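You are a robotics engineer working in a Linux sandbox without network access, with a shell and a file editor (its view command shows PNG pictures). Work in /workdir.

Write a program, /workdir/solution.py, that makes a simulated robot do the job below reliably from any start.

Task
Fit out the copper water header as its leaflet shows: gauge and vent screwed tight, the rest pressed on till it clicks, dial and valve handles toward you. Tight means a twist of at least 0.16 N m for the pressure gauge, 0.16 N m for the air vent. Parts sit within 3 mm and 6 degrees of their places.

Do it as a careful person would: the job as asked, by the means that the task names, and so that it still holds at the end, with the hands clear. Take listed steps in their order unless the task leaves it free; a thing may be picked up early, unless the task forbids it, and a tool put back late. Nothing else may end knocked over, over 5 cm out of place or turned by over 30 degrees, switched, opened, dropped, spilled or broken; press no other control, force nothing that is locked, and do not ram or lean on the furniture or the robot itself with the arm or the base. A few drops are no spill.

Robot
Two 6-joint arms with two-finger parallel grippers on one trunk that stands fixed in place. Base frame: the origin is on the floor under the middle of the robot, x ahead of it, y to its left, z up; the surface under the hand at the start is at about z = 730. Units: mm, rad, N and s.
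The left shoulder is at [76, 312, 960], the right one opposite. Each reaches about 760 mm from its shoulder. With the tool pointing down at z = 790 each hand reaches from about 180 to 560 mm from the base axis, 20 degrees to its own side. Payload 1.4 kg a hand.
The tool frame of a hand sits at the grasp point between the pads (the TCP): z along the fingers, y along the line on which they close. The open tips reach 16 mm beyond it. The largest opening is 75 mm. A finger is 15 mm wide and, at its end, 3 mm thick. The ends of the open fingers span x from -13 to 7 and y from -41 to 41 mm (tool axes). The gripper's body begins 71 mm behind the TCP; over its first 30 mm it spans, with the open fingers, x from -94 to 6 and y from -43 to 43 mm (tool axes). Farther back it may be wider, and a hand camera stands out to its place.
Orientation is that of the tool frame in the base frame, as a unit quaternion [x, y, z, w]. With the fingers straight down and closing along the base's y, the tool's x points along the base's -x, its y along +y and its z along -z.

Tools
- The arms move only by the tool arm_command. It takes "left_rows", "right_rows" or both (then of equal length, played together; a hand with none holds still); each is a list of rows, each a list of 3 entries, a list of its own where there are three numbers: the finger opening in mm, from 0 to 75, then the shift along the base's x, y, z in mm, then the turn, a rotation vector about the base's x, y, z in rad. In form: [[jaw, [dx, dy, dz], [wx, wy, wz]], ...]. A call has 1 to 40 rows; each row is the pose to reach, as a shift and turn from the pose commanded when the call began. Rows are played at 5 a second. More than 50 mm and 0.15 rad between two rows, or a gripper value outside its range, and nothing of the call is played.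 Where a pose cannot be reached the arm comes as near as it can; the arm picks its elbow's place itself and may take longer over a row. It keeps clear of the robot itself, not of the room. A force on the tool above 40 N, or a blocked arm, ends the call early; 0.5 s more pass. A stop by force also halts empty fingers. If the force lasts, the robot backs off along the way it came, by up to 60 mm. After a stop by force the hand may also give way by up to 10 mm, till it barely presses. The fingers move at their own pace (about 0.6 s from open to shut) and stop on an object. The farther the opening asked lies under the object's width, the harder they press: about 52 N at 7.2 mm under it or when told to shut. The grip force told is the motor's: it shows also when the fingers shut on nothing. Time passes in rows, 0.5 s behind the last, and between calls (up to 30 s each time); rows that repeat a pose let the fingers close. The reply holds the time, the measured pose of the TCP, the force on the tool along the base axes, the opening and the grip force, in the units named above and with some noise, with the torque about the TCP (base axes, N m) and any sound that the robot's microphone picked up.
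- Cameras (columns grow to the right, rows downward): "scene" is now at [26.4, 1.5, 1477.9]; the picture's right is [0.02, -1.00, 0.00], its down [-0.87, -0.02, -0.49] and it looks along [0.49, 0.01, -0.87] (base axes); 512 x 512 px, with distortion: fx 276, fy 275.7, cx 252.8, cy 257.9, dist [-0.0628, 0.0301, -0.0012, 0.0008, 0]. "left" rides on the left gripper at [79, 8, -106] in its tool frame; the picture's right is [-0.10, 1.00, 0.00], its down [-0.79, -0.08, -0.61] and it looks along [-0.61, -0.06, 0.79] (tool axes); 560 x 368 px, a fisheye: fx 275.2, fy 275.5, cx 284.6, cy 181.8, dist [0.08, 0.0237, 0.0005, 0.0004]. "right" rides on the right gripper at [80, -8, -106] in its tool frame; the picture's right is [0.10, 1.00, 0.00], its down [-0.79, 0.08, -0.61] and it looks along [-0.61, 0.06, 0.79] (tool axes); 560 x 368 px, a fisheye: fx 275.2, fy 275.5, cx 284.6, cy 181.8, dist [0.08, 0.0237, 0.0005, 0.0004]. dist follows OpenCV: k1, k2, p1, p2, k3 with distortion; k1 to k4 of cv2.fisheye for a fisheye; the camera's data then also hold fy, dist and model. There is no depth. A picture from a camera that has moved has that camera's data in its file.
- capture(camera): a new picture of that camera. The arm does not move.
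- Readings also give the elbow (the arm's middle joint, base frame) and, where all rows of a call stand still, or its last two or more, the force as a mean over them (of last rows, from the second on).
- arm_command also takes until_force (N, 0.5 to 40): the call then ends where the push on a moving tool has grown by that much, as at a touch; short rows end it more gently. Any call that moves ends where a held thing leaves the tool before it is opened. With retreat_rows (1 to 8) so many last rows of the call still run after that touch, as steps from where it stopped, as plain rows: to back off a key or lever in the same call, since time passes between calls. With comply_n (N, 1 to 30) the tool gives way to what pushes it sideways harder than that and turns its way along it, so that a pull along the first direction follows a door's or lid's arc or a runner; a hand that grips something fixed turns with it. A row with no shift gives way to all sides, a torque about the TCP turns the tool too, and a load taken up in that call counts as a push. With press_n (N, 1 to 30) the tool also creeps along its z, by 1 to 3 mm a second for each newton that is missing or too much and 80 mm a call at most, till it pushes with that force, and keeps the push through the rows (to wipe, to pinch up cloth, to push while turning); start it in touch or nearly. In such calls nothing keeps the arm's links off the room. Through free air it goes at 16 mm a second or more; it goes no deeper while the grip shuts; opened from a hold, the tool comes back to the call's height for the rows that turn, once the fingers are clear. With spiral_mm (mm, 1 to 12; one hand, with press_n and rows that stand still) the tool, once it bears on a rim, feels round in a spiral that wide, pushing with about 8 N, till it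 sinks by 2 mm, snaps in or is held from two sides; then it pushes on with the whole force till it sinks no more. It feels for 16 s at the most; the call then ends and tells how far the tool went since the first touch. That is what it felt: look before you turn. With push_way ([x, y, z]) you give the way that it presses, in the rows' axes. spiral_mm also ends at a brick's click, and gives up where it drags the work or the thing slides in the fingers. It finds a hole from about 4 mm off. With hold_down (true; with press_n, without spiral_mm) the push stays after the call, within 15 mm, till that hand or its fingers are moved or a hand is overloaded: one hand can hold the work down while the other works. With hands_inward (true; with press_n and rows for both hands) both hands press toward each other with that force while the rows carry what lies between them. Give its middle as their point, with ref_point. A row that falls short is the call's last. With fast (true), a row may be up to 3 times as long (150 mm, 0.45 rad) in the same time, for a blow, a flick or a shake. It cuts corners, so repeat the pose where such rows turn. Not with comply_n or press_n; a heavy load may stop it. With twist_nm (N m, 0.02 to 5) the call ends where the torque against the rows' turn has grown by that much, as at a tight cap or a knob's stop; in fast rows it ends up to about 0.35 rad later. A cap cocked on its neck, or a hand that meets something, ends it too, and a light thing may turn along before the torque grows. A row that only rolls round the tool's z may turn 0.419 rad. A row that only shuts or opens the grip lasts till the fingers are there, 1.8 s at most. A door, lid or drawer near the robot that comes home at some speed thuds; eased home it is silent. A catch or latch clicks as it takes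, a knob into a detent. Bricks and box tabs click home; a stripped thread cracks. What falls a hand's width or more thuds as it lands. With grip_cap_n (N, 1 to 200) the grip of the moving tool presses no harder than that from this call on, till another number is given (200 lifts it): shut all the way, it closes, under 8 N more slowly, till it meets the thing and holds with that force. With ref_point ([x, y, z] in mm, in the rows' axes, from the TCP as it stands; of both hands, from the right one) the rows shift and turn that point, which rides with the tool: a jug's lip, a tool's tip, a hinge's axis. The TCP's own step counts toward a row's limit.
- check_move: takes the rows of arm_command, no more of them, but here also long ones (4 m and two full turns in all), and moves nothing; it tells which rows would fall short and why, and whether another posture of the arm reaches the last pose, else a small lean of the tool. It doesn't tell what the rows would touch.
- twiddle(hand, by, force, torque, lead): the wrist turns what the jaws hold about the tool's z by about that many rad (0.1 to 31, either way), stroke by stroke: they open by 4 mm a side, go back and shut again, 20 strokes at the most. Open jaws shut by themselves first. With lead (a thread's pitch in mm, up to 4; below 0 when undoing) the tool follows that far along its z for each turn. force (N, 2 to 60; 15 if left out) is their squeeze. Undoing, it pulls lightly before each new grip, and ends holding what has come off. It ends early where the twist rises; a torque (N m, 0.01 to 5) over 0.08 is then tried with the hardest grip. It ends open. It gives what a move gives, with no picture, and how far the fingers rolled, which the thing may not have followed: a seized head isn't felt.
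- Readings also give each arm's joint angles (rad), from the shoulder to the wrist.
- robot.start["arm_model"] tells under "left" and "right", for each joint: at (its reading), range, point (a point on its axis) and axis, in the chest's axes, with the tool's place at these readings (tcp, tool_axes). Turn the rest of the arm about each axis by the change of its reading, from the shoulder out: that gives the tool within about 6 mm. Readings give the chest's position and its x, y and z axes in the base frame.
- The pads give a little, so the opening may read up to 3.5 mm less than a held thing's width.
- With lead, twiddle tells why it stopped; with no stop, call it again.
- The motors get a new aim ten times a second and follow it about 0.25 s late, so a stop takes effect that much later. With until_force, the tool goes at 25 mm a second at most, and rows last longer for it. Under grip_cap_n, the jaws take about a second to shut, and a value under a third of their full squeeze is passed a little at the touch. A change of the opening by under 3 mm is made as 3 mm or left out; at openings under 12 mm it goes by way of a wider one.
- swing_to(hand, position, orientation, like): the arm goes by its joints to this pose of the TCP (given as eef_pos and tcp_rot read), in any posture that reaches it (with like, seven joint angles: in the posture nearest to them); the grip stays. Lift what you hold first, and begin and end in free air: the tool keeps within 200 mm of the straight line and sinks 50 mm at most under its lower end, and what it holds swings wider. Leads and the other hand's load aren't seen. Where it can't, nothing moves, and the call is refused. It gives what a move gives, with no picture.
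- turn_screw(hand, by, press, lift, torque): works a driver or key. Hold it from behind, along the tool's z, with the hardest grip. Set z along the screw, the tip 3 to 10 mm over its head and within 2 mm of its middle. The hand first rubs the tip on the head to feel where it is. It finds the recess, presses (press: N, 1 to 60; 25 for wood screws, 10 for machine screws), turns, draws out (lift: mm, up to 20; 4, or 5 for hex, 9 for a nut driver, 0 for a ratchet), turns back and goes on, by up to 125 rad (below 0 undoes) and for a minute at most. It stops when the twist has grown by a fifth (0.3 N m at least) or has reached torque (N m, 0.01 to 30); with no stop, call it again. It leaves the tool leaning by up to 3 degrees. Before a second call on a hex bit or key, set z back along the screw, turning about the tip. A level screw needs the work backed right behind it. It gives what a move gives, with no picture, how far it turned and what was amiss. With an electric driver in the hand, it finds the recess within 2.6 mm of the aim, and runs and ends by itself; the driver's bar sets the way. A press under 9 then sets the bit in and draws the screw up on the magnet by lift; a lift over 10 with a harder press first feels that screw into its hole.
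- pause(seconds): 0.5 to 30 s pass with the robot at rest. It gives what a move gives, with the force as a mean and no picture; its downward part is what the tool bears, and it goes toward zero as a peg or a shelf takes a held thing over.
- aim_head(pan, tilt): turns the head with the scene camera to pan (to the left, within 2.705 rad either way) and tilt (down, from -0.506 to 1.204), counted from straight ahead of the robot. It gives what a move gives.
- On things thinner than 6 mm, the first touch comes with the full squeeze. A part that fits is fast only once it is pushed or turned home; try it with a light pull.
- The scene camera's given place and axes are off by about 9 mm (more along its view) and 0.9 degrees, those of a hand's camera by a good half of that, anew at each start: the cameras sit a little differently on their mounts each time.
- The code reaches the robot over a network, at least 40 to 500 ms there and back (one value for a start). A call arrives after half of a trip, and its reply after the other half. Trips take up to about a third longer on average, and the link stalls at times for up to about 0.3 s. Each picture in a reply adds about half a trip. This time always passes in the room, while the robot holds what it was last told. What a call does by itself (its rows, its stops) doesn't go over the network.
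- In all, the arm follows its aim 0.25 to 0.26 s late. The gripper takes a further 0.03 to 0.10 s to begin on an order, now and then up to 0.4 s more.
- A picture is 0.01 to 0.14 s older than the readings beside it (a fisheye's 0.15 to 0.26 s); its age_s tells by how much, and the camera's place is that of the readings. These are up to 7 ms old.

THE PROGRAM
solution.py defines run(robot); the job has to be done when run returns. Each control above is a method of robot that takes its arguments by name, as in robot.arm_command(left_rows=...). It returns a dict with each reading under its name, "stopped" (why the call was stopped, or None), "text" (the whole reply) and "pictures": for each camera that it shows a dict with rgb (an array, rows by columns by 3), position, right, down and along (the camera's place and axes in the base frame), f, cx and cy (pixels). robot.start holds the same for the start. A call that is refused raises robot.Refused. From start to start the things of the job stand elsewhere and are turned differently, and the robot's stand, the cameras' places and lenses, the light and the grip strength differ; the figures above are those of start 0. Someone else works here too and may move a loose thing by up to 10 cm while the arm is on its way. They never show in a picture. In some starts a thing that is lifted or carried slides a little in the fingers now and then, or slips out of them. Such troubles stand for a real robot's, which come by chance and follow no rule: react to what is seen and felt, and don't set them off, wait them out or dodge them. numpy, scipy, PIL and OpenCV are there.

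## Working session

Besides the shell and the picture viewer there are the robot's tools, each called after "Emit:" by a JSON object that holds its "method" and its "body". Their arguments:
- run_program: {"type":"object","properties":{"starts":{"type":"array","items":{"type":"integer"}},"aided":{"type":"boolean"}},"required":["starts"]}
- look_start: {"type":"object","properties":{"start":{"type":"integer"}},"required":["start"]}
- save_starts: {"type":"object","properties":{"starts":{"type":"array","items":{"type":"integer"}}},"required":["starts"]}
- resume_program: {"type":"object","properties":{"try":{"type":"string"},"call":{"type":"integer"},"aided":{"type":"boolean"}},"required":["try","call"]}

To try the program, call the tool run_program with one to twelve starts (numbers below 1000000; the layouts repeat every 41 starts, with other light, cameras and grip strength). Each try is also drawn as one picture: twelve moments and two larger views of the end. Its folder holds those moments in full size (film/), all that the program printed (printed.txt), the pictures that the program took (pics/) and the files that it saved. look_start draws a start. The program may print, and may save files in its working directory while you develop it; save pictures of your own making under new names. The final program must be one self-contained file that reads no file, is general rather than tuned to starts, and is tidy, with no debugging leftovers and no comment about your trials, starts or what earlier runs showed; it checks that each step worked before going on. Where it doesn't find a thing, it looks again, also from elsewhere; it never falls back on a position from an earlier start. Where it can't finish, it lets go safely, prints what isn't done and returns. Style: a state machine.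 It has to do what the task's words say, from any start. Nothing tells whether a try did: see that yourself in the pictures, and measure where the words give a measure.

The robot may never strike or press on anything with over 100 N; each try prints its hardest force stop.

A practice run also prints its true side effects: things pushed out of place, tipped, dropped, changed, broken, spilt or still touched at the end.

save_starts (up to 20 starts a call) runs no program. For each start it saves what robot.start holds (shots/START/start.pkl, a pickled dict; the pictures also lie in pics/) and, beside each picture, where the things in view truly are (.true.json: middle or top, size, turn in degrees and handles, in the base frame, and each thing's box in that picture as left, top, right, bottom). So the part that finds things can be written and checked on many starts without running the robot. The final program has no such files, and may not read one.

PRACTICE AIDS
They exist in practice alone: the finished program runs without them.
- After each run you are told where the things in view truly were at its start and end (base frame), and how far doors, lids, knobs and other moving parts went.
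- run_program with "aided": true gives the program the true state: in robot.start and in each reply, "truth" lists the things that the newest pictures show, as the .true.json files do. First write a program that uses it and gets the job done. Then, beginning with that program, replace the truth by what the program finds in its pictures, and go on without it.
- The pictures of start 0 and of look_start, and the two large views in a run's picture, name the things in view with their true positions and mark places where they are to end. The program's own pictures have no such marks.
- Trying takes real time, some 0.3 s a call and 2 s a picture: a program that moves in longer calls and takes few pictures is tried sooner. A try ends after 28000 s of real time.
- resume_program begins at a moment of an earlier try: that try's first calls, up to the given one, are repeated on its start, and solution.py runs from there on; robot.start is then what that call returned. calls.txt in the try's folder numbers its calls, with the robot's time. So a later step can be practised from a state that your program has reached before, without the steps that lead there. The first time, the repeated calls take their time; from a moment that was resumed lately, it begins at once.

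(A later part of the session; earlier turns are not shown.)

```bash
cd /workdir && cat src/g_kinematics.py
```

```text
# --------------------------------------------------------------------------
# The arms: kinematics, their bulk, and paths that keep it clear of the room.
# --------------------------------------------------------------------------

SIGN = {"left": 1, "right": -1}
JOINT_LOW = np.array([-2.583, -1.536, 0.035, -1.536, 0.035, -2.059])
JOINT_HIGH = np.array([3.019, 2.059, 3.054, 1.536, 3.107, 2.059])
UPPER_ARM, FOREARM, FOREARM_KINK = 264.0, np.hypot(245, 60), np.arctan2(60, 245)
WRIST_LINK, HAND_LENGTH, HAND_OFFSET = 74.0, 166.3, 44.0
OPEN = 75.0
CAMERA = np.array([79.0, 0, -106])


def shoulder(side):
    return np.array([60.0, 300.0 * SIGN[side], 960.0])


def links(side, q, stand=np.eye(4)):
    """Frames of the six links and of the tool; q may hold many postures."""
    s, q = SIGN[side], np.asarray(q, float)
    base = stand @ pose(shoulder(side)) @ spin(EZ, -s * q[..., 0])
    upper = base @ pose([20, 0, 0]) @ spin(EY, q[..., 1])
    fore = upper @ pose([0, 0, UPPER_ARM]) @ spin(EY, q[..., 2] - np.pi / 2)
    wrist = fore @ pose([245, 0, 60]) @ spin(EY, q[..., 3])
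    swivel = wrist @ pose([WRIST_LINK, 0, 0]) @ spin(EZ, s * (q[..., 4] - np.pi / 2))
    roll = swivel @ spin(EX, -s * q[..., 5])
    tool = roll @ pose([HAND_LENGTH, 0, -HAND_OFFSET], np.array([-EZ, EY, EX]).T)
    return base, upper, fore, wrist, swivel, roll, tool


def forward(side, q):
    return links(side, q)[-1]


def inverse(side, T, offsets=0):
    """Postures for tool poses, and the room (rad) that each leaves to the nearest limit."""
    s = SIGN[side]
    x, y, z = T[..., :3, 0], T[..., :3, 1], T[..., :3, 2]
    w = T[..., :3, 3] - HAND_LENGTH * z - HAND_OFFSET * x - shoulder(side)
    azimuth = heading(w)
    cos, sin = np.cos(azimuth), np.sin(azimuth)
    pitch = np.arctan2(-z[..., 2], z[..., 0] * cos + z[..., 1] * sin)
    pitch = np.where(pitch < -2, pitch + 2 * np.pi, pitch)
    swivel = np.arcsin(np.clip(z[..., 1] * cos - z[..., 0] * sin, -1, 1))
    out = np.hypot(w[..., 0], w[..., 1]) - 20 - WRIST_LINK * np.cos(pitch)
    up = w[..., 2] + WRIST_LINK * np.sin(pitch)
    span = np.hypot(out, up)
    bend = np.arccos(np.clip((span ** 2 - UPPER_ARM ** 2 - FOREARM ** 2) / (2 * UPPER_ARM * FOREARM), -1, 1))
    lean = np.arctan2(out, up) - np.arctan2(FOREARM * np.sin(bend), UPPER_ARM + FOREARM * np.cos(bend))
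    top = np.stack([np.sin(pitch) * cos, np.sin(pitch) * sin, np.cos(pitch)], -1)
    roll = np.arctan2((top * y).sum(-1), -(top * x).sum(-1))
    elbow = bend + FOREARM_KINK
    q = np.stack([-s * azimuth, lean, elbow, pitch - lean - elbow + np.pi / 2, np.pi / 2 + s * swivel, -s * roll], -1)
    q = q - offsets
    room = np.minimum(q - JOINT_LOW, JOINT_HIGH - q).min(-1)
    room = np.minimum(room, (UPPER_ARM + FOREARM - span) / 150)
    return q, np.minimum(room, 1.25 - np.abs(swivel))


def tool_axes(azimuth, tilt, roll=0.0):
    """The fingers lean by tilt from straight down toward azimuth; with no roll the camera is underneath."""
    down = pose(R=np.diag([-1.0, 1, -1]))
    return spin(EZ, azimuth) @ spin(EY, -np.asarray(tilt)) @ down @ spin(EZ, roll)


class Arm:
    """An arm's true geometry, learnt from its camera: a Kalman filter over what the readings leave out.

    The errors are the shoulder's shift and turn, lasting joint offsets, and the joints' play."""

    LASTING = np.concatenate([[12, 12, 3], np.array([0.4, 0.6, 1.2, 0.5, 1.0, 1.2, 1.5, 1.3, 3.0]) * DEG])
    PLAY = np.array([0.16, 0.12, 0.2, 0.25, 0.2, 0.2]) * DEG

    def __init__(self, side):
        self.side = side
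        self.error, self.spread = np.zeros(18), np.diag(np.concatenate([self.LASTING, self.PLAY]) ** 2)

    def _base(self, error):
        return nudge(error[:3], error[3:6], shoulder(self.side))

    def frames(self, q, error=None):
        error = self.error if error is None else error
        return links(self.side, q + error[6:12] + error[12:], self._base(error))

    def tool(self, q):
        return self.frames(q)[-1]

    def solve(self, T):
        """The joint readings at which the tool truly has these poses, and their room to the limits."""
        return inverse(self.side, inv(self._base(self.error)) @ T, self.error[6:12] + self.error[12:])

    def moved(self, way):
        """The play is partly forgotten when the joints have gone so far."""
        keep = np.concatenate([np.ones(12), np.full(6, 0.8 * np.exp(-way / 0.4))])
        self.error = self.error * keep
        self.spread = self.spread * np.outer(keep, keep)
        self.spread[12:, 12:] += np.diag(self.PLAY ** 2 * (1 - keep[12:] ** 2))

    def slope(self, q):
        """How the tool shifts and turns with each error."""
        T = self.tool(q)
        return np.stack([difference(self.frames(q, self.error + 1e-4 * e)[-1], T, T[:3, 3]) / 1e-4
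                         for e in np.eye(18)], 1)

    def doubt(self, q):
        J = self.slope(q)
        return J @ self.spread @ J.T

    def learn(self, q, seen, spread):
        """Take in that the tool is at seen, with this spread; no picture is trusted beyond its own flaws."""
        J, T = self.slope(q), self.tool(q)
        doubt = J @ self.spread @ J.T
        news = np.linalg.inv(spread) - np.linalg.inv(doubt)
        news = news @ np.linalg.inv(np.eye(6) + spread_of(0.5, 0.2 * DEG) @ news)
        gain = self.spread @ J.T @ np.linalg.inv(doubt)
        self.error = self.error + gain @ difference(seen, T, T[:3, 3])
        self.spread = self.spread - gain @ (doubt - np.linalg.inv(np.linalg.inv(doubt) + news)) @ gain.T


# A finger, level by level along the tool's z: its thickness, and how far back it reaches along x.
FINGER_Z = np.array([-59.2, -47.2, -39.2, -31.2, -21.2, -12.2, 2.8, 8.8, 12.8, 14.8])
FINGER_THICK = np.array([24.2, 22.7, 19.1, 15.8, 11.5, 7.7, 4.8, 3.7, 3.0, 2.4])
FINGER_BACK = np.array([-62.0, -51.6, -43.5, -35.8, -30.5, -24.6, -14.9, -9.5, -5.9, -3.9])
FINGER_FRONT, FINGER_TIP = 7.3, 15.5


@lru_cache(8)
def finger_shape(opening):
    """Both fingers, in the tool's frame."""
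    levels = [[[FINGER_FRONT, 0, z], [FINGER_FRONT, thick, z], [back, 0, z], [back, thick / 2, z]]
              for z, thick, back in zip(FINGER_Z, FINGER_THICK, FINGER_BACK)]
    return Shape([Block((np.array(a + b) + [0, opening / 2, 0]) * [1, s, 1], ROBOT)
                  for a, b in zip(levels, levels[1:]) for s in (1, -1)])


@lru_cache(32)
def hand_balls(opening):
    """Balls (x, y, z in the tool's frame, and radius) that cover the hand."""
    balls = []
    for z, r in ((14, 1.4), (9, 1.9), (3, 2.4), (-5, 3), (-14, 4), (-25, 4), (-37, 5), (-52, 7)):
        back, thick = (np.interp(z, FINGER_Z, a) for a in (FINGER_BACK, FINGER_THICK))
        for share in np.linspace(0, 1, 2 + int((-back) / 18)):
            x, outer = back + r + share * (FINGER_FRONT - back - 2 * r), max(thick * (1 + share) / 2 - r, r)
            balls += [[x, s * (opening / 2 + outer), z, r] for s in (1, -1)]
    balls += [[x, s * (opening / 2 + 12), -64, 13] for x in (-84, -64, -44, -24, -5) for s in (1, -1)]
    balls += [[x, y, -80, 20] for x in (-78, -56, -34, -12) for y in (-26, 0, 26)]
    balls += [[-44, 0, z, 34] for z in (-110, -140, -175)]
    balls += [[x, 0, -124, 12] for x in (0, 20, 40, 60)] + [[85, y, -116, 20] for y in (-8, 8)]
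    return np.array(balls, float)


LINK_BALLS = {1: np.array([[0, 0, z, 52] for z in (130, 200, 264)], float),
              2: np.array([[x, 0, 55, 48] for x in (0, 60, 120, 180, 245)], float),
              3: np.array([[35, 0, 0, 42], [66, 0, 50, 46], [66, 0, 72, 46]], float)}


def body_gap(side, q, opening):
    """How far the hand stays outside the zone that the robot keeps free round its plate, arm bases and upper arm."""
    frames, balls = links(side, q), hand_balls(round(opening))
    balls = balls[(balls[:, 3] > 10) | (np.arange(len(balls)) % 4 < 2)]
    p, r = apply(frames[-1], balls[:, :3]), balls[:, 3] - 10 * (balls[:, 0] > 10)
    plate = np.hypot(np.maximum(np.maximum(p[..., 0] - 178, np.abs(p[..., 1]) - 450), 0),
                     np.maximum(np.abs(p[..., 2] - 828) - 38, 0))
    bases = np.hypot(np.maximum(np.hypot(p[..., 0] - 60, np.abs(p[..., 1]) - 300) - 75, 0),
                     np.maximum(p[..., 2] - 1000, 0) * (p[..., 1] * SIGN[side] > 0))
    p = apply(inv(frames[1]), p)
    upper = np.linalg.norm(p - EZ * np.clip(p[..., 2:], 0, UPPER_ARM), axis=-1) - 60
    return (np.minimum(np.minimum(plate, bases), upper) - r).min(-1)


class Room:
    """What an arm has to keep clear of: the bench, the robot itself and some things."""

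    REACH = 30.0

    def __init__(self, things, bench=None):
        self.solids, self.bench = [], bench
        for thing in things:
            for solid in thing.shape.solids:
                points = solid.corners if isinstance(solid, Block) else solid.outline(EX * 1e4, 6)[0]
                points = apply(thing.pose, points)
                self.solids.append((solid, inv(thing.pose).astype(np.float32), points.min(0), points.max(0)))

    def gaps(self, centres, radii):
        """The free space between balls and the things, up to REACH."""
        points = centres.reshape(-1, 3).astype(np.float32)
        r = np.broadcast_to(radii, centres.shape[:-1]).ravel().astype(np.float32)
        gap = np.full(len(r), self.REACH, np.float32)
        x, y, z = np.ascontiguousarray(points.T)
        bottom, wide = z - r - self.REACH, r + self.REACH
        for solid, back, low, high in self.solids:
            near = np.flatnonzero(bottom < high[2])
            for c, lo, hi in ((y, low[1], high[1]), (x, low[0], high[0])):
                near = near[np.abs(c[near] - np.float32((lo + hi) / 2)) < np.float32((hi - lo) / 2) + wide[near]]
            if len(near):
                gap[near] = np.minimum(gap[near], solid.distance(apply(back, points[near])) - r[near])
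        return gap.reshape(centres.shape[:-1])

    def clearance(self, arm, q, opening, load=np.empty((0, 4))):
        """The least gap between the room and the arm in postures q; load: balls that the hand carries.

        Bulky parts are known less well and count as nearer; the fingertips may come close to the bench."""
        frames = arm.frames(q)
        balls = [(frames[-1], np.vstack([hand_balls(round(opening)), load]))]
        balls += [(frames[i], b) for i, b in LINK_BALLS.items()]
        centres = np.concatenate([apply(T, b[:, :3]) for T, b in balls], -2)
        radii = np.concatenate([b[:, 3] for _, b in balls])
        above = centres[..., 2] - BENCH_Z - radii
        above = above + 4 * ((radii < 2.5) & (above > 1.5))
        gap = (np.minimum(self.gaps(centres, radii), above) - np.where(radii > 10, 3, 0)).min(-1)
        if len(load) and self.bench is not None:
            gap = np.minimum(gap, self.inset(frames[-1][..., :3, 3]) + 15)
        body = body_gap(arm.side, q, opening)
        return np.minimum(gap, body + np.clip(3 * body, 0, 10))

    def inset(self, points):
        """How far inside the bench's edges the points lie."""
        p = apply(inv(self.bench), points)[..., :2]
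        return np.minimum(p - BENCH_LOW, BENCH_HIGH - p).min(-1)


def between(side, q0, q1, spacing):
    """Postures from q0 (left out) to q1 such that the hand goes about spacing mm from one to the next."""
    T = forward(side, np.linspace(q0, q1, 9))
    way = np.linalg.norm(np.diff(T[:, :3, 3], axis=0), axis=1).max()
    swing = np.linalg.norm(rotvec_of(inv(T[:-1]) @ T[1:]), axis=1).max()
    return np.linspace(q0, q1, 2 + int(8 * max(way, 310 * swing) / spacing))[1:]


def plan_path(arm, room, q0, q1, opening, load=np.empty((0, 4)), margin=18.0):
    """Postures to pass from q0 to q1, or None.  Near its ends the path may be as tight as they are."""
    ends = np.array([q0, q1])
    tight, places = room.clearance(arm, ends, opening, load), arm.tool(ends)

    def free(a, b):
        qs = between(arm.side, a, b, 18)
        T = arm.tool(qs)[:, None]
        away = np.linalg.norm(T[..., :3, 3] - places[:, :3, 3], axis=-1)
        away = away + 60 * np.linalg.norm(rotvec_of(inv(places) @ T), axis=-1)
        need = np.minimum((tight - 2 + 0.15 * away).min(1), margin)
        return (room.clearance(arm, qs, opening, load) >= need).all()

    if free(q0, q1):
        return [q1]
    rng = np.random.default_rng(1)
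    lifted = [arm.solve(raised(places, up) @ pose([0, 0, -back]))
              for up, back in ((50, 0), (0, 60), (60, 50), (120, 0), (100, 100), (0, 140), (180, 60))]
    near = np.vstack([q[ok > 0.02] for q, ok in lifted])
    share = rng.random((500, 1))
    wide = q0 * share + q1 * (1 - share) + rng.normal(size=(500, 6)) * [0.25, 0.35, 0.35, 0.35, 0.25, 0.3]
    wide[:, 1] -= 0.25
    back, ok = arm.solve(arm.tool(wide))
    vias = np.vstack([near, wide[(ok > 0.04) & (np.abs(back - wide).max(1) < 0.01)]])
    vias = vias[room.clearance(arm, vias, opening, load) > margin]
    weight = np.array([2.0, 2.0, 1.6, 1.0, 0.8, 0.6])

    def length(a, b):
        return np.linalg.norm((a - b) * weight, axis=-1)

    starts, goals = [], []
    for via in vias[np.argsort(length(vias, q0) + length(vias, q1))][:90]:
        leaves, arrives = free(q0, via), free(via, q1)
        if leaves and arrives:
            return [via, q1]
        pairs = [(via, b) for b in goals[:4]] if leaves else [(a, via) for a in starts[:4]] if arrives else []
        for a, b in pairs:
            if free(a, b):
                return [a, b, q1]
        starts += [via] * bool(leaves)
        goals += [via] * bool(arrives)
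    return None
```

```bash
cd /workdir && cat src/h_grasps.py src/i_hands.py
```

```text
# --------------------------------------------------------------------------
# Grasps, and the hand-overs by way of the bench that bring a part to its place.
# --------------------------------------------------------------------------

def circle(count):
    return np.arange(count) * 2 * np.pi / count


def lying(height, roll=0.0):
    """A part on its side, with its axis along x at this height."""
    return pose([0, 0, height]) @ spin(EY, np.pi / 2) @ spin(EZ, roll)


class Kind:
    """A kind of part: its shape, how it rests, and the tool's poses in its frame that hold it.

    A hold is (frame, azimuths, width, pad): the pad's point (x, z) goes to the frame's origin, and the
    fingers close across the frame's z.  Plain holds serve for all; makeshifts only fetch a part.
    The entry is how far above its place the part first meets what takes it."""

    def __init__(self, name, shape, length, entry, rests, holds, makeshifts):
        self.name, self.shape, self.entry = name, shape, entry
        self.threaded, self.round = name in ("vent", "gauge"), name in ("vent", "cap", "pipe")
        self.twins = spin(EZ, circle(32 if self.round else 1))
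        self.middle = np.array([0, 0, length / 2])
        self.rests = np.array([pose(-apply(T, self.middle) * [1, 1, 0]) @ T for T in [np.eye(4)] + rests])
        points, found = shape.surface(1.5)[0].astype(np.float32), []
        for plain, group in ((True, holds), (False, makeshifts)):
            for frame, azimuths, width, (x, z) in group:
                for G in frame @ tool_axes(*grid(azimuths, circle(48 if plain else 96))) @ pose([-x, 0, -z]):
                    contact = self._contact(apply(inv(G).astype(np.float32), points), width)
                    if contact > (10 if plain else 6):
                        found.append((G, width, plain, 4 / contact + (0 if plain else 1 + max(z - 9, 0) / 2)))
        self.grasps, self.widths, self.plain, self.flaws = map(np.array, zip(*found))

    @staticmethod
    def _contact(points, width):
        """The length along which the pads bear on the part, or 0 if anything else is in their way."""
        x, y, z = points[:, 0], np.abs(points[:, 1]), points[:, 2]
        inset = np.minimum(np.minimum(FINGER_TIP - z, FINGER_FRONT - x), x - np.interp(z, FINGER_Z, FINGER_BACK))
        bearing = points[(inset > 0) & (y > width / 2 - 1.5) & (z > -12)]
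        if len(bearing) < 6 or z.min() < -54 or (y[inset > -2] > width / 2 + 0.5).any():
            return 0.0
        return np.hypot(np.ptp(bearing[:, 0]), np.ptp(bearing[:, 2]))

    def load(self, grasp):
        """Balls in the tool's frame that cover the part."""
        points = apply(inv(grasp), self.shape.surface(8)[0])
        return np.column_stack([points, np.full(len(points), 0.5)])

    def awkwardness(self, grasps):
        """What it costs to set the part on with these grasps: the hand is to be steep and to see its lower end."""
        lean = angle_between(grasps[:, :3, 2], -EZ)
        sight = angle_between(apply(grasps, CAMERA) - self.middle, EZ)
        costs = lean ** 2 / 2 + 6 * (lean > 49 * DEG) + 2.5 * np.maximum(45 * DEG - sight, 0)
        return np.where((sight > 24 * DEG) & (lean < 80 * DEG), costs, np.inf)

    def turned(self, rest, count):
        """A rest in so many headings, or in one if they are all alike."""
        return spin(EZ, circle(1 if self.round and abs(rest[2, 2]) > 0.9 else count)) @ rest


@lru_cache(None)
def kind_of(name):
    def at(height, axis=EZ):
        return pose([0, 0, height], frame_along(axis, EZ if axis is EX else EX))

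    def inverted(length):
        return pose([0, 0, length]) @ spin(EY, np.pi)

    deep, tip, shallow, edge = (-2.0, -2.0), (1.7, 8.5), (1.7, 10.5), (1.7, 12.0)
    one = [0.0]
    if name == "valve":
        ends = pose([0, 0, 32]) @ spin(EX, np.pi / 2)
        return Kind(name, valve_shape(RED), 64, 21, [lying(13, 67.5 * DEG), lying(13, -67.5 * DEG), inverted(64)],
                    [(at(5), circle(16), 26, tip), (at(58.5), circle(16), 26, tip), (at(55), circle(16), 26, deep)],
                    [(at(z), circle(32), 26, pad) for z in (4, 60) for pad in (shallow, edge)]
                    + [(ends, one, 64, pad) for pad in (tip, (1.7, 14.0), (1.7, 18.0))])
    if name == "cap":
        return Kind(name, cap_shape(), 30, 21, [lying(13), inverted(30)], [(at(z), one, 26, tip) for z in (15, 19)],
                    [(at(z), one, 26, pad) for z in (15, 24) for pad in (tip, edge)])
    if name == "pipe":
        return Kind(name, pipe_shape(RED), 90, 22, [lying(7.7)],
                    [(at(z), one, 15.5, pad) for z in (60, 76) for pad in (shallow, deep)],
                    [(at(z), one, 15.5, edge) for z in (15, 45, 75)])
    if name == "vent":
        return Kind(name, vent_shape(), 72, 10, [lying(16)], [(at(46), one, 31.8, pad) for pad in ((1.7, 6.0), deep)],
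                    [(at(z), one, 31.8, pad) for z in (33, 54) for pad in (tip, shallow)]
                    + [(at(z), one, 20.5, pad) for z in (10, 14) for pad in (tip, shallow)])
    case, faces = pose([0, 0, 51], frame_along(EX, EZ)), [np.pi / 2, -np.pi / 2]
    return Kind(name, gauge_shape(), 75, 10, [lying(11), lying(11, np.pi)],
                [(at(51), [0, np.pi], 47.8, pad) for pad in (shallow, (0.0, 5.0))] + [(at(57), faces, 22, (0.0, 2.0))],
                [(case, circle(32), 47.8, pad) for pad in (shallow, (1.7, 15.0), (1.7, 19.0))]
                + [(at(51), faces, 22, (1.7, z)) for z in (10, 25)]
                + [(at(z), circle(16), 20.5, pad) for z in (11, 16) for pad in (tip, shallow)])


def jaw_for(width, snug=False):
    """The opening with which the fingers pass over a part."""
    return min(width + (7 if snug else 13), OPEN)


def tool_costs(arm, room, T, jaw, lift=30, slack=0.0):
    """What it costs to stand at the tool poses T and to rise from them by lift; inf where it can't be done."""
    costs = np.full(len(T), np.inf)
    lowest = apply(T, [[85, 0, -116], [-78, 0, -80]])[..., 2].min(-1)
    k = np.flatnonzero((T[:, 2, 2] < 0.2 + slack / 20) & (np.abs(T[:, 2, 1]) < 0.6) & (lowest > BENCH_Z + 23 - slack))
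    (q, ok), (high, ok_high) = arm.solve(T[k]), arm.solve(raised(T[k], lift))
    ok = np.minimum(ok, ok_high) + slack / 100
    good = (ok > 0.025) & (np.abs(q - high).max(-1) < 1)
    k, q, high, ok = k[good], q[good], high[good], ok[good]
    for some in np.array_split(np.arange(len(k)), len(k) // 1500 + 1) if len(k) else ():
        gap = room.clearance(arm, q[some], jaw) + slack
        near = (gap > 0.5) & (T[k[some], 0, 3] < 400)
        gap[near] = np.minimum(gap[near], 10 * (body_gap(arm.side, high[some[near]], jaw) + slack))
        costs[k[some]] = np.where(gap > 0.5, 4 / (np.abs(gap) + 0.5) + 0.05 / ok[some], np.inf)
    return costs + 4 * np.abs(T[:, 2, 1])


def hold_costs(arm, room, kind, poses, grasps, jaws, lift=30, slack=0.0):
    """For the part at each pose and each grasp: the cost, and the tool's pose (a round part offers many)."""
    T = (poses[:, None] @ kind.twins)[:, :, None] @ grasps
    costs = np.full(T.shape[:3], np.inf)
    for jaw in set(jaws):
        k = jaws == jaw
        costs[:, :, k] = tool_costs(arm, room, T[:, :, k].reshape(-1, 4, 4), jaw, lift, slack).reshape(-1, T.shape[1], k.sum())
    best = costs.argmin(1)
    return costs.min(1), np.take_along_axis(T, best[:, None, :, None, None], 1)[:, 0]


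def kind_costs(arm, room, kind, poses, chosen, lift=30, snug=False):
    """hold_costs for some of the kind's own grasps, with their flaws."""
    jaws = np.array([jaw_for(width, snug) for width in kind.widths[chosen]])
    costs, tools = hold_costs(arm, room, kind, poses, kind.grasps[chosen], jaws, lift)
    return costs + kind.flaws[chosen] + 2 * snug, tools


class Route:
    """The carries that bring a part to its place, by way of rests on the bench where need be.

    With no place to go to yet (an errand), the part has to be put down on a steady rest."""

    def __init__(self, arms, room, kind, place, spots, errand=False):
        self.arms, self.room, self.kind, self.place, self.spots, self.errand = arms, room, kind, place, spots, errand
        rests = np.vstack([kind.turned(rest, 16) for rest in kind.rests if rest[2, 2] > -0.9])
        self.rests = (pose(spots)[:, None] @ rests).reshape(-1, 4, 4)
        upright = self.rests[:, 2, 2] > 0.9
        self.tolls = 1.5 + 1.0 * (kind.round & ~upright)
        self.shaky = upright & (kind.name not in ("valve", "cap"))
        self.table = {side: np.full((len(self.rests), len(kind.grasps)), np.nan, np.float32) for side in arms}
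        awkward = np.where(kind.plain, kind.awkwardness(kind.grasps), np.inf)
        usable, self.finals, self.levels = np.isfinite(awkward), {}, []
        for side, arm in arms.items():
            self.finals[side] = awkward.copy()
            self.finals[side][usable] += kind_costs(arm, room, kind, place[None], usable, kind.entry + 24)[0][0]

    def _costs(self, side, rows, columns):
        """The table of each rest's cost for each grasp, worked out as far as it is asked for."""
        rows, columns, table = np.flatnonzero(rows), np.flatnonzero(columns), self.table[side]
        unknown = np.isnan(table[np.ix_(rows, columns)])
        rows, columns = rows[unknown.any(1)], columns[unknown.any(0)]
        count = min(len(rows), len(rows) * len(columns) * len(self.kind.twins) // 40000 + 1)
        for some in np.array_split(rows, count) if len(rows) else ():
            table[np.ix_(some, columns)] = kind_costs(self.arms[side], self.room, self.kind, self.rests[some], columns)[0]
        return np.nan_to_num(table, nan=np.inf, posinf=np.inf)

    def _remaining(self, depth):
        """For each rest, the cost of going on from it with at most so many more put-downs."""
        while len(self.levels) <= depth:
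            ahead = dict(self.finals)
            for side in self.arms if self.levels else ():
                onward = self._costs(side, np.isfinite(self.levels[-1]), self.kind.plain) + self.levels[-1][:, None]
                ahead[side] = np.minimum(ahead[side], onward.min(0))
            self.levels.append(self.tolls + np.min(
                [(self._costs(s, self.tolls > 0, np.isfinite(ahead[s])) + ahead[s]).min(1) for s in self.arms], 0))
        return np.where(self.errand & self.shaky, np.inf, self.levels[depth])

    def first(self, picks):
        """Given each arm's cost of each grasp: the best route's cost, and the arm and grasp that begin it."""
        totals = {side: picks[side] + (np.inf if self.errand else self.finals[side]) for side in self.arms}
        for depth in range(3 if len(self.rests) else 0):
            if min(t.min() for t in totals.values()) < (5, 9, np.inf)[depth]:
                break
            left = self._remaining(depth)
            for side in self.arms:
                onward = self._costs(side, np.isfinite(left), np.isfinite(picks[side])) + left[:, None]
                totals[side] = np.minimum(totals[side], picks[side] + onward.min(0))
        side = min(totals, key=lambda s: totals[s].min())
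        return totals[side].min(), side, totals[side].argmin()

    def goal(self, side, grasp, jaw, may_set_on):
        """Where the part, as it is held now, goes next: its pose there, and whether that is its place."""
        def costs_at(poses, lift=30):
            costs, tools = hold_costs(self.arms[side], self.room, self.kind, poses, grasp[None], np.array([jaw]), lift, 2)
            return costs[:, 0], tools[:, 0] @ inv(grasp)

        options = []
        if may_set_on and not self.errand:
            costs, poses = costs_at(self.place[None], self.kind.entry + 24)
            options.append((costs[0] + self.kind.awkwardness(grasp[None])[0], poses[0], True))
        if len(self.rests) and (self.levels or not options or not np.isfinite(options[0][0])):
            costs, poses = costs_at(self.rests)
            costs = costs + np.minimum(self._remaining(max(len(self.levels) - 1, 0)), 30 + 9 * self.shaky)
            options.append((costs.min(), poses[costs.argmin()], False))
            # If it fits no rest, it is laid down as flat as the hand can bring it.
            T = tool_axes(*grid(circle(12), np.arange(-30, 91, 15) * DEG)) @ inv(grasp)
            T = pose(-apply(T, self.kind.middle) * [1, 1, 0]) @ T
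            T = pose(np.outer(-apply(T, self.kind.shape.surface(4)[0])[..., 2].min(1), EZ)) @ T
            T = (pose(self.spots)[:, None] @ T).reshape(-1, 4, 4)
            costs = tool_costs(self.arms[side], self.room, T @ grasp, jaw) + 40 + (apply(T, self.kind.middle)[:, 2] - BENCH_Z)
            options.append((costs.min(), T[costs.argmin()], False))
        cost, goal, final = min(options, key=lambda option: option[0], default=(np.inf, None, False))
        return (goal, final) if np.isfinite(cost) else (None, False)


def turning_tool(centre, azimuth, lean):
    """The tool with which a threaded part is turned, its pads at centre."""
    return pose(centre) @ tool_axes(azimuth, lean) @ pose([0, 0, -2])


def stroke_range(arm, room, centre, jaw):
    """The cost, the tool's lean and its first and last azimuth for the best clockwise strokes round an upright axis."""
    azimuths, best = heading(centre - shoulder(arm.side)) + np.arange(120, -121, -4) * DEG, (np.inf, 0, 0, 0)
    for lean in np.arange(0, 57, 7) * DEG:
        q, ok = arm.solve(turning_tool(centre, azimuths, lean))
        ok = np.minimum(ok, arm.solve(turning_tool(centre + 8 * EZ, azimuths, lean))[1])
        good = np.concatenate([[0], (ok > 0.06) & (room.clearance(arm, q, jaw) > 4), [0]])
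        for first, end in np.flatnonzero(np.diff(good)).reshape(-1, 2):
            span = azimuths[first] - azimuths[end - 1]
            if span > 91 * DEG:
                wanted = (184 if span > 183 * DEG else 92) * DEG
                middle = (azimuths[first] + azimuths[end - 1]) / 2
                best = min(best, (np.pi / wanted + 3 * lean - 0.3 * span, lean, middle + wanted / 2, middle - wanted / 2))
    return best
# --------------------------------------------------------------------------
# A hand: its moves, its grip and its camera.
# --------------------------------------------------------------------------

PARKED = np.array([-1.65, -0.1, 1.75, 1.3, np.pi / 2, 0.0])
NO_LOAD = np.empty((0, 4))


class Trouble(Exception):
    """A step didn't work out; the text tells how."""


class Hand:
    """Poses here are true ones, as far as the arm's geometry is known, unless they are called readings."""

    def __init__(self, robot, side):
        self.robot, self.side, self.arm = robot, side, Arm(side)
        self.q = self.part = self.grasp = None
        self.clicked = False
        self.read(robot.start)
        self.aim, self.jaw = self.reading, min(self.width, OPEN)
        mount = inv(self.reading) @ stated_pose(robot.start["pictures"][side])
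        self.fingers = Thing(finger_shape(self.width), inv(mount), spread_of(4.5, 0.4 * DEG))

    def read(self, reply):
        side, before = self.side, self.q
        axes = forward(side, np.delete(reply[side + "_joint angles"], 2))[:3, :3]
        self.reading = pose(reply[side + "_eef_pos"], axes)
        self.q = inverse(side, self.reading)[0]
        self.width = reply[side + "_grip_width"]
        self.force, self.moment = np.array(reply[side + "_force"]), np.array(reply[side + "_moment"])
        self.clicked |= any(sound in str(reply.get("heard")) for sound in ("snap", "click"))
        if before is not None:
            self.arm.moved(np.abs(self.q - before).max())

    @property
    def tool(self):
        return self.arm.tool(self.q)

    @property
    def mount(self):
        return inv(self.fingers.pose)

    @property
    def load(self):
        return self.part.kind.load(self.grasp) if self.part else NO_LOAD

    def play(self, readings, **options):
        """Sends the tool through these pose readings; tells whether it got to the last one without a stop."""
        readings = np.vstack([line(a, b, 46, 0.14) for a, b in zip([self.aim, *readings], readings)])
        while len(readings):
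            moves = difference(readings[:40], self.aim, self.aim[:3, 3])
            count = max(1, int(np.cumprod(np.linalg.norm(moves[:, 3:], axis=1) < 2.6).sum()))
            rows = [[float(self.jaw), m[:3].tolist(), m[3:].tolist()] for m in moves[:count]]
            reply = self.robot.arm_command(**{self.side + "_rows": rows}, **options)
            self.read(reply)
            stopped = reply["stopped"] or any("out of reach" in key for key in reply)
            self.aim, readings = self.reading if stopped else readings[count - 1], readings[count:]
            if self.part and self.jaw == 0 and self.width < 6:
                raise Trouble("the %s slipped out of the fingers" % self.part.name)
            if stopped:
                return False
        return True

    def push(self, move, centre=None):
        """Moves the aim by a [shift, turn], wherever the tool has got to."""
        centre = self.aim[:3, 3] if centre is None else centre + self.reading[:3, 3] - self.tool[:3, 3]
        return self.play(np.array([nudge(move[:3], move[3:], centre) @ self.aim] * 2))

    def relax(self):
        self.play(np.array([*line(self.aim, self.reading, 8, 0.05), self.reading]))

    def readings_for(self, poses):
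        q, room = self.arm.solve(poses)
        if room.min() < -0.01:
            raise Trouble("a pose is out of the %s arm's reach" % self.side)
        return forward(self.side, q)

    def glide(self, goal, step=12.0):
        """Goes straight to a pose, so many mm a row; the aim keeps its lead over the friction."""
        readings = self.readings_for(np.array([*line(self.tool, goal, step, step / 200), goal]))
        lead = difference(self.aim, self.reading, self.reading[:3, 3])
        readings[:, :3, 3] += np.clip(lead[:3], -4, 4)
        readings[:, :3, :3] = turn(np.clip(lead[3:], -0.02, 0.02)) @ readings[:, :3, :3]
        if not self.play(readings):
            raise Trouble("the %s hand was stopped" % self.side)

    def settle(self, goal, tolerance=0.5):
        """Pulls the aim past the joints' friction till the readings put the tool at the goal."""
        for _ in range(4):
            move = difference(goal, self.tool, self.tool[:3, 3])
            lead = np.linalg.norm(self.aim[:3, 3] + move[:3] - self.reading[:3, 3])
            if np.linalg.norm(move[:3]) < tolerance or lead > 7:
                break
            self.push(move)

    def sink(self, steps):
        """Lowers the aim by these steps, and holds the tool on its plumb line meanwhile."""
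        start = self.tool
        for step in steps:
            drift = difference(start, self.tool, self.tool[:3, 3])
            if not self.push(np.array([*np.clip(0.8 * drift[:2], -1.2, 1.2), -step, *(0.5 * drift[3:])])):
                raise Trouble("the %s hand was stopped" % self.side)

    def travel(self, room, goal, jaw=None):
        """Goes to a posture, or a pose, by a free way, and sets the opening on it."""
        q = goal if goal.ndim == 1 else inverse(self.side, self.readings_for(goal))[0]
        jaw = self.jaw if jaw is None else jaw
        opening = self.width if self.part else max(jaw, self.jaw)
        for margin in (18, 9, 4):
            corners = plan_path(self.arm, room, self.q, q, opening, self.load, margin)
            if corners:
                break
        else:
            raise Trouble("no free way was found for the %s arm" % self.side)
        legs = [between(self.side, a, b, 36) for a, b in zip([self.q] + corners, corners)]
        self.jaw = jaw
        if not self.play(forward(self.side, np.vstack(legs + [q] * 2))):
            raise Trouble("the %s arm was stopped on its way" % self.side)

    def way_out(self, room, start, jaw):
        """The best straight way, up to 45 mm long, on which the open fingers leave a pose or come to it."""
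        back, steps = -start[:3, 2], np.array([7, 15, 28, 45])
        ways = unit(np.array([back + EZ, back, EZ, back + start[:3, 0], EZ + start[:3, 0] / 2, EZ - start[:3, 0] / 2]))
        q, ok = self.arm.solve(pose(ways[:, None] * steps[:, None]) @ start)
        gaps = np.minimum.accumulate(np.where(ok > 0.01, room.clearance(self.arm, q, jaw), -99), 1)[:, 2:]
        way, length = np.unravel_index(np.argmax(np.minimum(gaps, 3) + [0, 1.5]), gaps.shape)
        return ways[way] * steps[2 + length], gaps[way, length]

    def grip(self, jaw):
        self.jaw = jaw
        self.play(np.array([self.aim] * 2))

    def view(self):
        """A new picture at the pose that the readings give it; open fingers tell how the camera sits."""
        view = View(self.robot.capture(camera=self.side)["pictures"][self.side], np.eye(4))
        fingers = self.fingers
        fingers.shape = finger_shape(round(self.width, 1))
        if not self.part and self.width > 55 and fingers.spread[0, 0] > 0.02:
            reaches = (24, 16, 10, 6, 3, 2, 2) if fingers.spread[0, 0] > 4 else (3, 2)
            fingers.spread = refine([view], [fingers], [fingers], reaches)[0] + spread_of(0.1, 0.03 * DEG)
        view.pose, view.spread, view.pivot = self.tool @ self.mount, self.arm.doubt(self.q), fingers.pose[:3, 3]
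        view.riders = [Thing(fingers.shape, fingers.pose)]
        if self.part:
            view.riders.append(Thing(self.part.shape, fingers.pose @ inv(self.grasp)))
        return view
```

```bash
cd /workdir && cat src/j_workplace.py src/k_job.py
```

```text
# --------------------------------------------------------------------------
# The workplace: what is known of it, and the looks that keep this up to date.
# --------------------------------------------------------------------------

COLOURS = {"red": RED, "blue": BLUE, "white": WHITE, "orange": ORANGE}
VALVE_Y = {"orange": -75, "white": -25, "blue": 75, "red": 125}
RACK_HOLES = pose([[x, 285, 6] for x in (-95, -45, 5, 55)])
FIRM = spread_of(0.01, 1e-4)


class Part(Thing):
    """A part of the kit, the materials that give it away, and its place on the header.

    It has no pose while it isn't known where it is."""

    def __init__(self, name, shape, keys, y, z, base=None):
        super().__init__(shape, None)
        self.name, self.kind, self.keys, self.base = name, kind_of(name.split()[-1]), keys, base
        self.place = pose([0, y, z]) @ spin(EZ, np.pi)
        self.fitted = False


def kit():
    """The parts in the order of the leaflet's steps."""
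    valves = [Part(c + " valve", valve_shape(COLOURS[c]), [COLOURS[c]], y, 60) for c, y in VALVE_Y.items()]
    pipes = [Part(c + " pipe", pipe_shape(COLOURS[c]), [COLOURS[c]], y, 103, valve)
             for (c, y), valve in zip(VALVE_Y.items(), valves)]
    return [Part("air vent", vent_shape(), [BRASS], -190, 55),
            Part("pressure gauge", gauge_shape(), [BLACK, DIAL], 190, 55),
            Part("outer stop cap", cap_shape(), [BRASS], -125, 60),
            Part("inner stop cap", cap_shape(), [BRASS], 25, 60)] + valves + pipes


class Workplace:
    """The header is the anchor: once found it stays put, and the arms' errors take up the rest."""

    def __init__(self, robot):
        self.robot = robot
        self.hands = {side: Hand(robot, side) for side in SIGN}
        self.parts, self.fixed = kit(), [Thing(PLATE, np.eye(4))]
        self.header = self.leaflet = None

    def scene(self, without=None):
        held = [hand.part for hand in self.hands.values()]
        return self.fixed + [p for p in self.parts if p.pose is not None and p is not without and p not in held]

    def room(self, without=None):
        if self.header is None:
            return Room(self.fixed)
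        return Room(self.scene(without)[1:] + [Thing(OTHER_KIT, self.header.pose)], self.header.pose)

    def take(self, side):
        """A hand to work with, once the other one is out of its way."""
        for hand in self.hands.values():
            if hand.side != side and np.abs(hand.q - PARKED).max() > 0.1:
                hand.travel(self.room(), PARKED)
        return self.hands[side]

    # ---- the fixed things

    def head_view(self, pan, tilt=0.95):
        self.robot.aim_head(pan=float(pan), tilt=tilt)
        picture = self.robot.capture(camera="scene")["pictures"]["scene"]
        return View(picture, stated_pose(picture), spread_of(6, 0.6 * DEG))

    def spot_header(self, view):
        """The header as a head picture shows it, or None."""
        copper = (view.shares[..., COPPER] > 128).astype(np.uint8)
        count, blobs = cv2.connectedComponents(cv2.dilate(copper, np.ones((7, 7))))
        sizes = np.bincount(blobs[copper > 0], minlength=count)
        for blob in [b for b in np.argsort(-sizes)[:3] if sizes[b] > 150]:
            points = view.on_level(np.argwhere((blobs == blob) & (copper > 0))[:, ::-1], BENCH_Z + 45)[:, :2]
            middle = points.mean(0)
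            across = np.linalg.eigh(np.cov(points.T))[1][:, 0]
            T = pose([*middle, BENCH_Z]) @ spin(EZ, heading(across * np.sign(across @ middle)))
            T = search(lambda poses, k: view.match(HEADER, poses, 7, 8 / (k + 1)), T, T[:3, 3],
                       spread_of([10, 30, 0.01], [1e-4, 1e-4, 2 * DEG], T))[0]
            header = Thing(HEADER, T, spread_of([20, 20, 0.01], [1e-4, 1e-4, 3 * DEG]))
            refine([view], [header], [header, view], (3, 2, 2))
            share, area = view.agreement([header], header)
            if share > 0.6 and area > 9000:
                return header
        return None

    def anchor(self, header, view):
        """Settles the header and its surroundings; the leaflet stands somewhere behind it."""
        header.spread = FIRM
        x, y, yaw = grid(np.arange(100, 300, 15), np.arange(-280, 260, 15), np.arange(-20, 21, 5) * DEG)
        poses = header.pose @ pose(np.stack([x, y, 0 * x], 1)) @ spin(EZ, yaw)
        sheet = Thing(LEAFLET, poses[view.match(LEAFLET, poses, 24, 10).argmax()])
        sheet.spread = spread_of([12, 12, 0.01], [1e-4, 1e-4, 4 * DEG])
        refine([view], [header, sheet], [sheet], (8, 5, 3, 2))
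        self.header, self.leaflet, sheet.spread = header, sheet, None
        self.fixed += [header, Thing(TIMBER, header.pose), sheet]

    # ---- looks with a hand's camera

    def look(self, hand, target=None):
        """Takes a picture and corrects the arm, the held part and the loose parts in sight by it."""
        view = hand.view()
        scene = self.scene()
        distance = {p: np.linalg.norm(p.centre - view.eye) for p in scene if p in self.parts
                    and view.lens.inside(view.pixels(p.centre), -30)}
        expected = view.pose
        if np.sqrt(np.trace(view.spread[3:, 3:])) > 1.2 * DEG:
            def score(poses, k):
                return sum(view.match(t.shape, expected @ inv(poses) @ t.pose, 8, 9 / (k + 1))
                           for t in [self.header, *distance])
            view.pose = search(score, expected, view.centre, 1.5 * view.spread, 200, 7, 8)[0]
        loose = sorted((p for p in distance if not p.fitted), key=lambda p: (p is not target, distance[p]))[:4]
        if target in loose:
            target.spread = target.spread + spread_of([2, 2, 0.5], 2 * DEG)
        spreads = refine([view], scene, [view] + loose, (7, 4, 3, 2, 2), [expected] + [p.pose for p in loose])
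        hand.arm.learn(hand.q, view.pose @ inv(hand.mount), spreads[0])
        for part, spread in zip(loose, spreads[1:]):
            part.spread = spread + spread_of(0.5, 0.5 * DEG)
        return view

    def vantage(self, hand, room, target, distance, used):
        """The cost and the posture of the best look at a point; eyes used before are shunned."""
        arm, ahead = hand.arm, heading(target - shoulder(hand.side))
        azimuth, tilt, roll, aim, far = grid(ahead + np.arange(-3, 4) * 0.35, np.arange(-30, 41, 10) * DEG,
                                             [-1.2, -0.6, 0, 0.6, 1.2], np.array([16, 28]) * DEG, [0.85, 1, 1.25])
        T = tool_axes(azimuth, tilt, roll)
        ray = (T[:, :3, :3] @ np.stack([-np.sin(aim), 0 * aim, np.cos(aim)], 1)[..., None])[..., 0]
        eye = target - ray * (far * distance)[:, None]
        T[:, :3, 3] = eye - T[:, :3, :3] @ hand.mount[:3, 3]
        q, ok = arm.solve(T)
        cost = 2 * angle_between(ray, -EZ) ** 2 + 3 * np.abs(far - 1) + 0.5 * np.abs(roll) + 0.02 / np.abs(ok)
        cost += 0.3 * np.abs(azimuth - ahead) + 0.3 * np.abs(q - hand.q).max(1)
        cost += sum(3 * np.exp(-(angle_between(eye - target, e - target) / 0.4) ** 2) for e in used)
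        k = np.flatnonzero((ok > 0.05) & (T[:, 2, 3] > BENCH_Z + 100))
        k = k[np.argsort(cost[k])[:200]]
        k = k[room.clearance(arm, q[k], OPEN) > 22] if len(k) else k
        for i in k[:30]:
            if cast(self.fixed, eye[i], ray[i:i + 1])[0][0] > far[i] * distance - 30:
                return cost[i], q[i]
        return np.inf, None

    def look_at(self, target, distance=290.0, used=(), sides=tuple(SIGN)):
        """A look at a point with whichever hand can do it best, or None."""
        room = self.room()
        options = {side: self.vantage(self.hands[side], room, target, distance, used) for side in sides}
        side = min(sides, key=lambda s: options[s][0])
        if options[side][1] is None:
            return None
        hand = self.take(side)
        hand.travel(room, options[side][1], OPEN)
        return self.look(hand)

    # ---- finding loose parts

    def clues(self, part, views, near, radius):
        """A few points near which the pictures show the part's materials."""
        x, y = np.arange(BENCH_LOW[0] - 12, 270, 6.0), np.arange(BENCH_LOW[1] - 12, 380, 6.0)
        found = []
        for height in (15, 45):
            points = apply(self.header.pose, np.stack(grid(x, y, [height]), 1))
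            total, weight = np.zeros(len(points)), 1.0
            for view in views:
                local = apply(inv(view.pose), points)
                votes = [view.votes(local, key, 7) for key in part.keys]
                _, seen, far = votes[0]
                closeness = np.minimum(300 / far, 1.5) * seen
                total, weight = total + closeness * sum(np.maximum(v[0] + 0.3, 0) for v in votes), weight + closeness
            total = (total / weight * (near is None or np.linalg.norm(points - near, axis=1) < radius))
            peaks = total == cv2.dilate(total.reshape(len(x), len(y)), np.ones((7, 7))).ravel()
            found += [(total[i] * (1 if height < 20 else 0.8), points[i]) for i in np.flatnonzero(peaks & (total > 0.05))]
        clues = []
        for _, point in sorted(found, key=lambda f: -f[0]):
            if all(np.linalg.norm((point - c)[:2]) > 30 for c in clues):
                clues.append(point)
        return clues[:5]

    def guesses(self, part, clue, odd):
        """Groups of poses to try near a clue: the part's usual rests, or any odd way of lying."""
        shape, kind = part.shape, part.kind
        if odd:
            groups = np.split(pose(R=Rotation.random(480, 1).as_matrix()), 4)
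        else:
            groups = [spin(EZ, circle(20)[half]) @ rest for rest in kind.rests for half in (slice(10), slice(10, 20))]
            groups = groups[1:] if len(kind.twins) > 1 and kind.rests[0][2, 2] > 0.9 else groups
        shifts = pose(np.stack(grid(*[np.arange(-2, 3) * (11 if odd else 9)] * 2, [0]), 1) + [*clue[:2], BENCH_Z])
        for i, T in enumerate(groups):
            lowest = apply(T, shape.surface(5)[0])[..., 2].min(1)
            T = pose(-apply(T, shape.centre) * [1, 1, 0] + np.outer((14 * (i == 3) - lowest) * odd, EZ)) @ T
            yield (shifts[:, None] @ T).reshape(-1, 4, 4)

    def polish(self, part, views, room, T, spread):
        """The part fitted to the pictures from a first guess, and its score."""
        shape, scene = part.shape, self.scene(part)
        points = shape.surface(7)[0]

        def score(poses, k):
            p = apply(poses, points)
            gap = np.minimum(room.gaps(p, 0.0), p[..., 2] - BENCH_Z).min(1)
            votes = sum(v.match(shape, poses, 5 if k < 3 else 3.5, 4 / (k + 1)) for v in views)
            return votes / len(views) - 25 * np.maximum(np.abs(gap - 0.5) - 2, 0)

        thing = Thing(shape, search(score, T, apply(T, shape.centre), spread, 70, 5, 2)[0], spread)
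        thing.spread = refine(views, scene + [thing], [thing], (3, 2, 2))[0] + spread_of(1, 1.5 * DEG)
        return score(thing.pose[None], 6)[0], thing

    def find(self, part, views, near=None, radius=170.0):
        """Looks for a part in some pictures, anywhere or near a point, and tells whether it is there."""
        part.pose = None
        scene, room, options = self.scene(), self.room(), []
        flat, loose = spread_of([4, 4, 0.4], np.array([1, 1, 8]) * DEG), spread_of(4, 12 * DEG)
        for view in views:
            view.expect(scene)
        for clue in self.clues(part, views, near, radius):
            seeing = [v for v in views if v.votes(apply(inv(v.pose), clue[None]), 0, 7)[1][0]
                      and v.lens.inside(v.pixels(clue), 15) and lookup(v.shares, v.pixels(clue), ROBOT) < 0.5]
            seeing = sorted(seeing, key=lambda v: np.linalg.norm(v.eye - clue))[:3]

            def best_of(groups, count):
                scores = [sum(v.match(part.shape, poses, 8, 4) for v in seeing) for poses in groups]
                ranked = sorted(zip(scores, groups), key=lambda pair: -pair[0].max())
                return [poses[s.argmax()] for s, poses in ranked[:count] if s.max() > 0]

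            def quality(thing):
                edges = np.array([support(v, scene + [thing], thing) for v in seeing])
                faces = np.array([v.agreement(scene + [thing], thing) for v in seeing])
                return min(edges.prod(1).sum() / (edges[:, 1].sum() + 10), faces.prod(1).sum() / (faces[:, 1].sum() + 50))

            if not seeing:
                continue
            groups = list(self.guesses(part, clue, False))
            if part.kind.name == "pipe":
                groups.append(self.header.pose @ RACK_HOLES)
            fits = [self.polish(part, seeing, room, T, flat) for T in best_of(groups, 4)]
            if not fits:
                continue
            value, thing = max(fits, key=lambda fit: fit[0])
            starts = [thing.pose]
            if quality(thing) < 0.8:
                starts += best_of(list(self.guesses(part, clue, True)), 3)
            fits = [self.polish(part, seeing, room, T, loose) for T in starts]
            value, thing = max(fits + [(1.04 * value, thing)], key=lambda fit: fit[0])
            options.append((quality(thing), thing))
            if options[-1][0] > 0.75:
                break
        for view in views:
            view.expect(None)
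        good, thing = max(options, key=lambda option: option[0], default=(0, None))
        part.quality = good
        if good > 0.5:
            part.pose, part.spread = thing.pose, thing.spread
        return good > 0.5
# --------------------------------------------------------------------------
# The job
# --------------------------------------------------------------------------

class Job:
    def __init__(self, robot):
        self.world = Workplace(robot)
        self.views, self.part, self.hand = [], None, None

    def orient(self):
        """Parks the arms and finds the header with the head's camera."""
        world = self.world
        for hand in sorted(world.hands.values(), key=lambda h: h.q[0]):
            hand.travel(world.room(), PARKED, OPEN)
        ahead = world.robot.start["head pan, tilt"][0]
        for pan in ahead + np.array([0, 0.6, -0.6, 1.2, -1.2]):
            view = world.head_view(pan)
            header = world.spot_header(view)
            if header and abs(heading(header.centre) - pan) > 0.2:
                view = world.head_view(heading(header.centre))
                header = world.spot_header(view)
            if header:
                world.anchor(header, view)
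                self.views = [view]
                return

    def survey(self):
        world = self.world
        for side, y in (("left", 1), ("right", -1)):
            for x, far in ((0, 60), (-140, 90), (-140, 270), (90, 270), (110, 90)):
                view = world.look_at(apply(world.header.pose, [x, y * far, 15]), sides=(side,) if x == 0 else tuple(SIGN))
                self.views += [view] if view else []
        for part in sorted(world.parts, key=lambda p: ["valve", "gauge", "vent", "cap", "pipe"].index(p.kind.name)):
            if part.pose is None:
                world.find(part, self.views)

    def spots(self, room, count=5):
        """Free places on the bench before the header that the arms reach well."""
        x, y = grid(np.arange(-180, -70, 15), np.arange(-240, 241, 20))
        points = apply(self.world.header.pose, np.stack([x, y, 0 * x + 15], 1))
        free = room.gaps(points, 45.0)
        strain = np.stack([np.abs(np.linalg.norm((points - shoulder(s))[:, :2], axis=1) - 400) for s in SIGN], 1)
        costs, spots = np.where(free > 0, strain.min(1) + 0.4 * strain.max(1) - 4 * free, np.inf), []
        while len(spots) < count and np.isfinite(costs.min()):
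            spots.append(points[costs.argmin()] - 15 * EZ)
            costs[np.linalg.norm(points - points[costs.argmin()], axis=1) < 75] = np.inf
        return spots

    def way_in(self, hand, goal, jaw):
        """The direction from which the open fingers best come to a pose."""
        room, back = self.world.room(), -goal[:3, 2]
        ways = unit(np.array([back + EZ, back, EZ]))
        q, ok = hand.arm.solve(pose(ways[:, None] * np.array([8, 16, 30, 45])[:, None]) @ goal)
        gaps = np.where(ok > 0.01, room.clearance(hand.arm, q, jaw), -99).min(1)
        return ways[np.argmax(np.minimum(gaps, 3))]

    def take_hold(self, hand, part, grasp, width, snug=False):
        """Brings the open fingers round a part, guided by their camera, and shuts them."""
        world, jaw = self.world, jaw_for(width, snug)
        way = self.way_in(hand, part.pose @ grasp, jaw)
        hand.travel(world.room(), hand.arm.solve(pose(45 * way) @ part.pose @ grasp)[0], jaw)
        for distance in (12, 0):
            view = world.look(hand, part)
            print("  approach", support(view, world.scene(), part), deg(difference(hand.tool, part.pose @ grasp, hand.tool[:3, 3])))
            goal = pose(distance * way) @ part.pose @ grasp
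            hand.glide(goal, 12)
            hand.settle(goal, 0.8 if distance == 0 else 2)
        hand.grip(0)
        print("  width", hand.width, hand.force)
        if abs(hand.width - width + 1) > 3:
            raise Trouble("the fingers didn't get the %s" % part.name)
        hand.part, hand.grasp = part, grasp

    def bring(self, hand, goal, tolerance=0.7, tries=5):
        """Steers the held part to a pose till a picture shows it there."""
        for _ in range(tries):
            hand.glide(goal @ hand.grasp, 12)
            hand.settle(goal @ hand.grasp)
            self.world.look(hand)
            miss = difference(hand.tool @ inv(hand.grasp), goal, goal[:3, 3])
            print("  bring", deg(miss), "%.2f" % hand.sure)
            if np.linalg.norm(miss[:2]) < tolerance and abs(miss[2]) < 1.5 and np.linalg.norm(miss[3:]) < 1.5 * DEG:
                return True
        return False

    def let_go(self, hand, width):
        """Opens the fingers and draws them off the part, which stays where it is."""
        part, jaw = hand.part, jaw_for(width)
        part.pose, part.spread = hand.tool @ inv(hand.grasp), spread_of(2, 3 * DEG)
        hand.grip(jaw)
        hand.part = None
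        hand.glide(pose(45 * self.way_in(hand, hand.tool, jaw)) @ hand.tool, 15)
        return self.world.look(hand, part)
```

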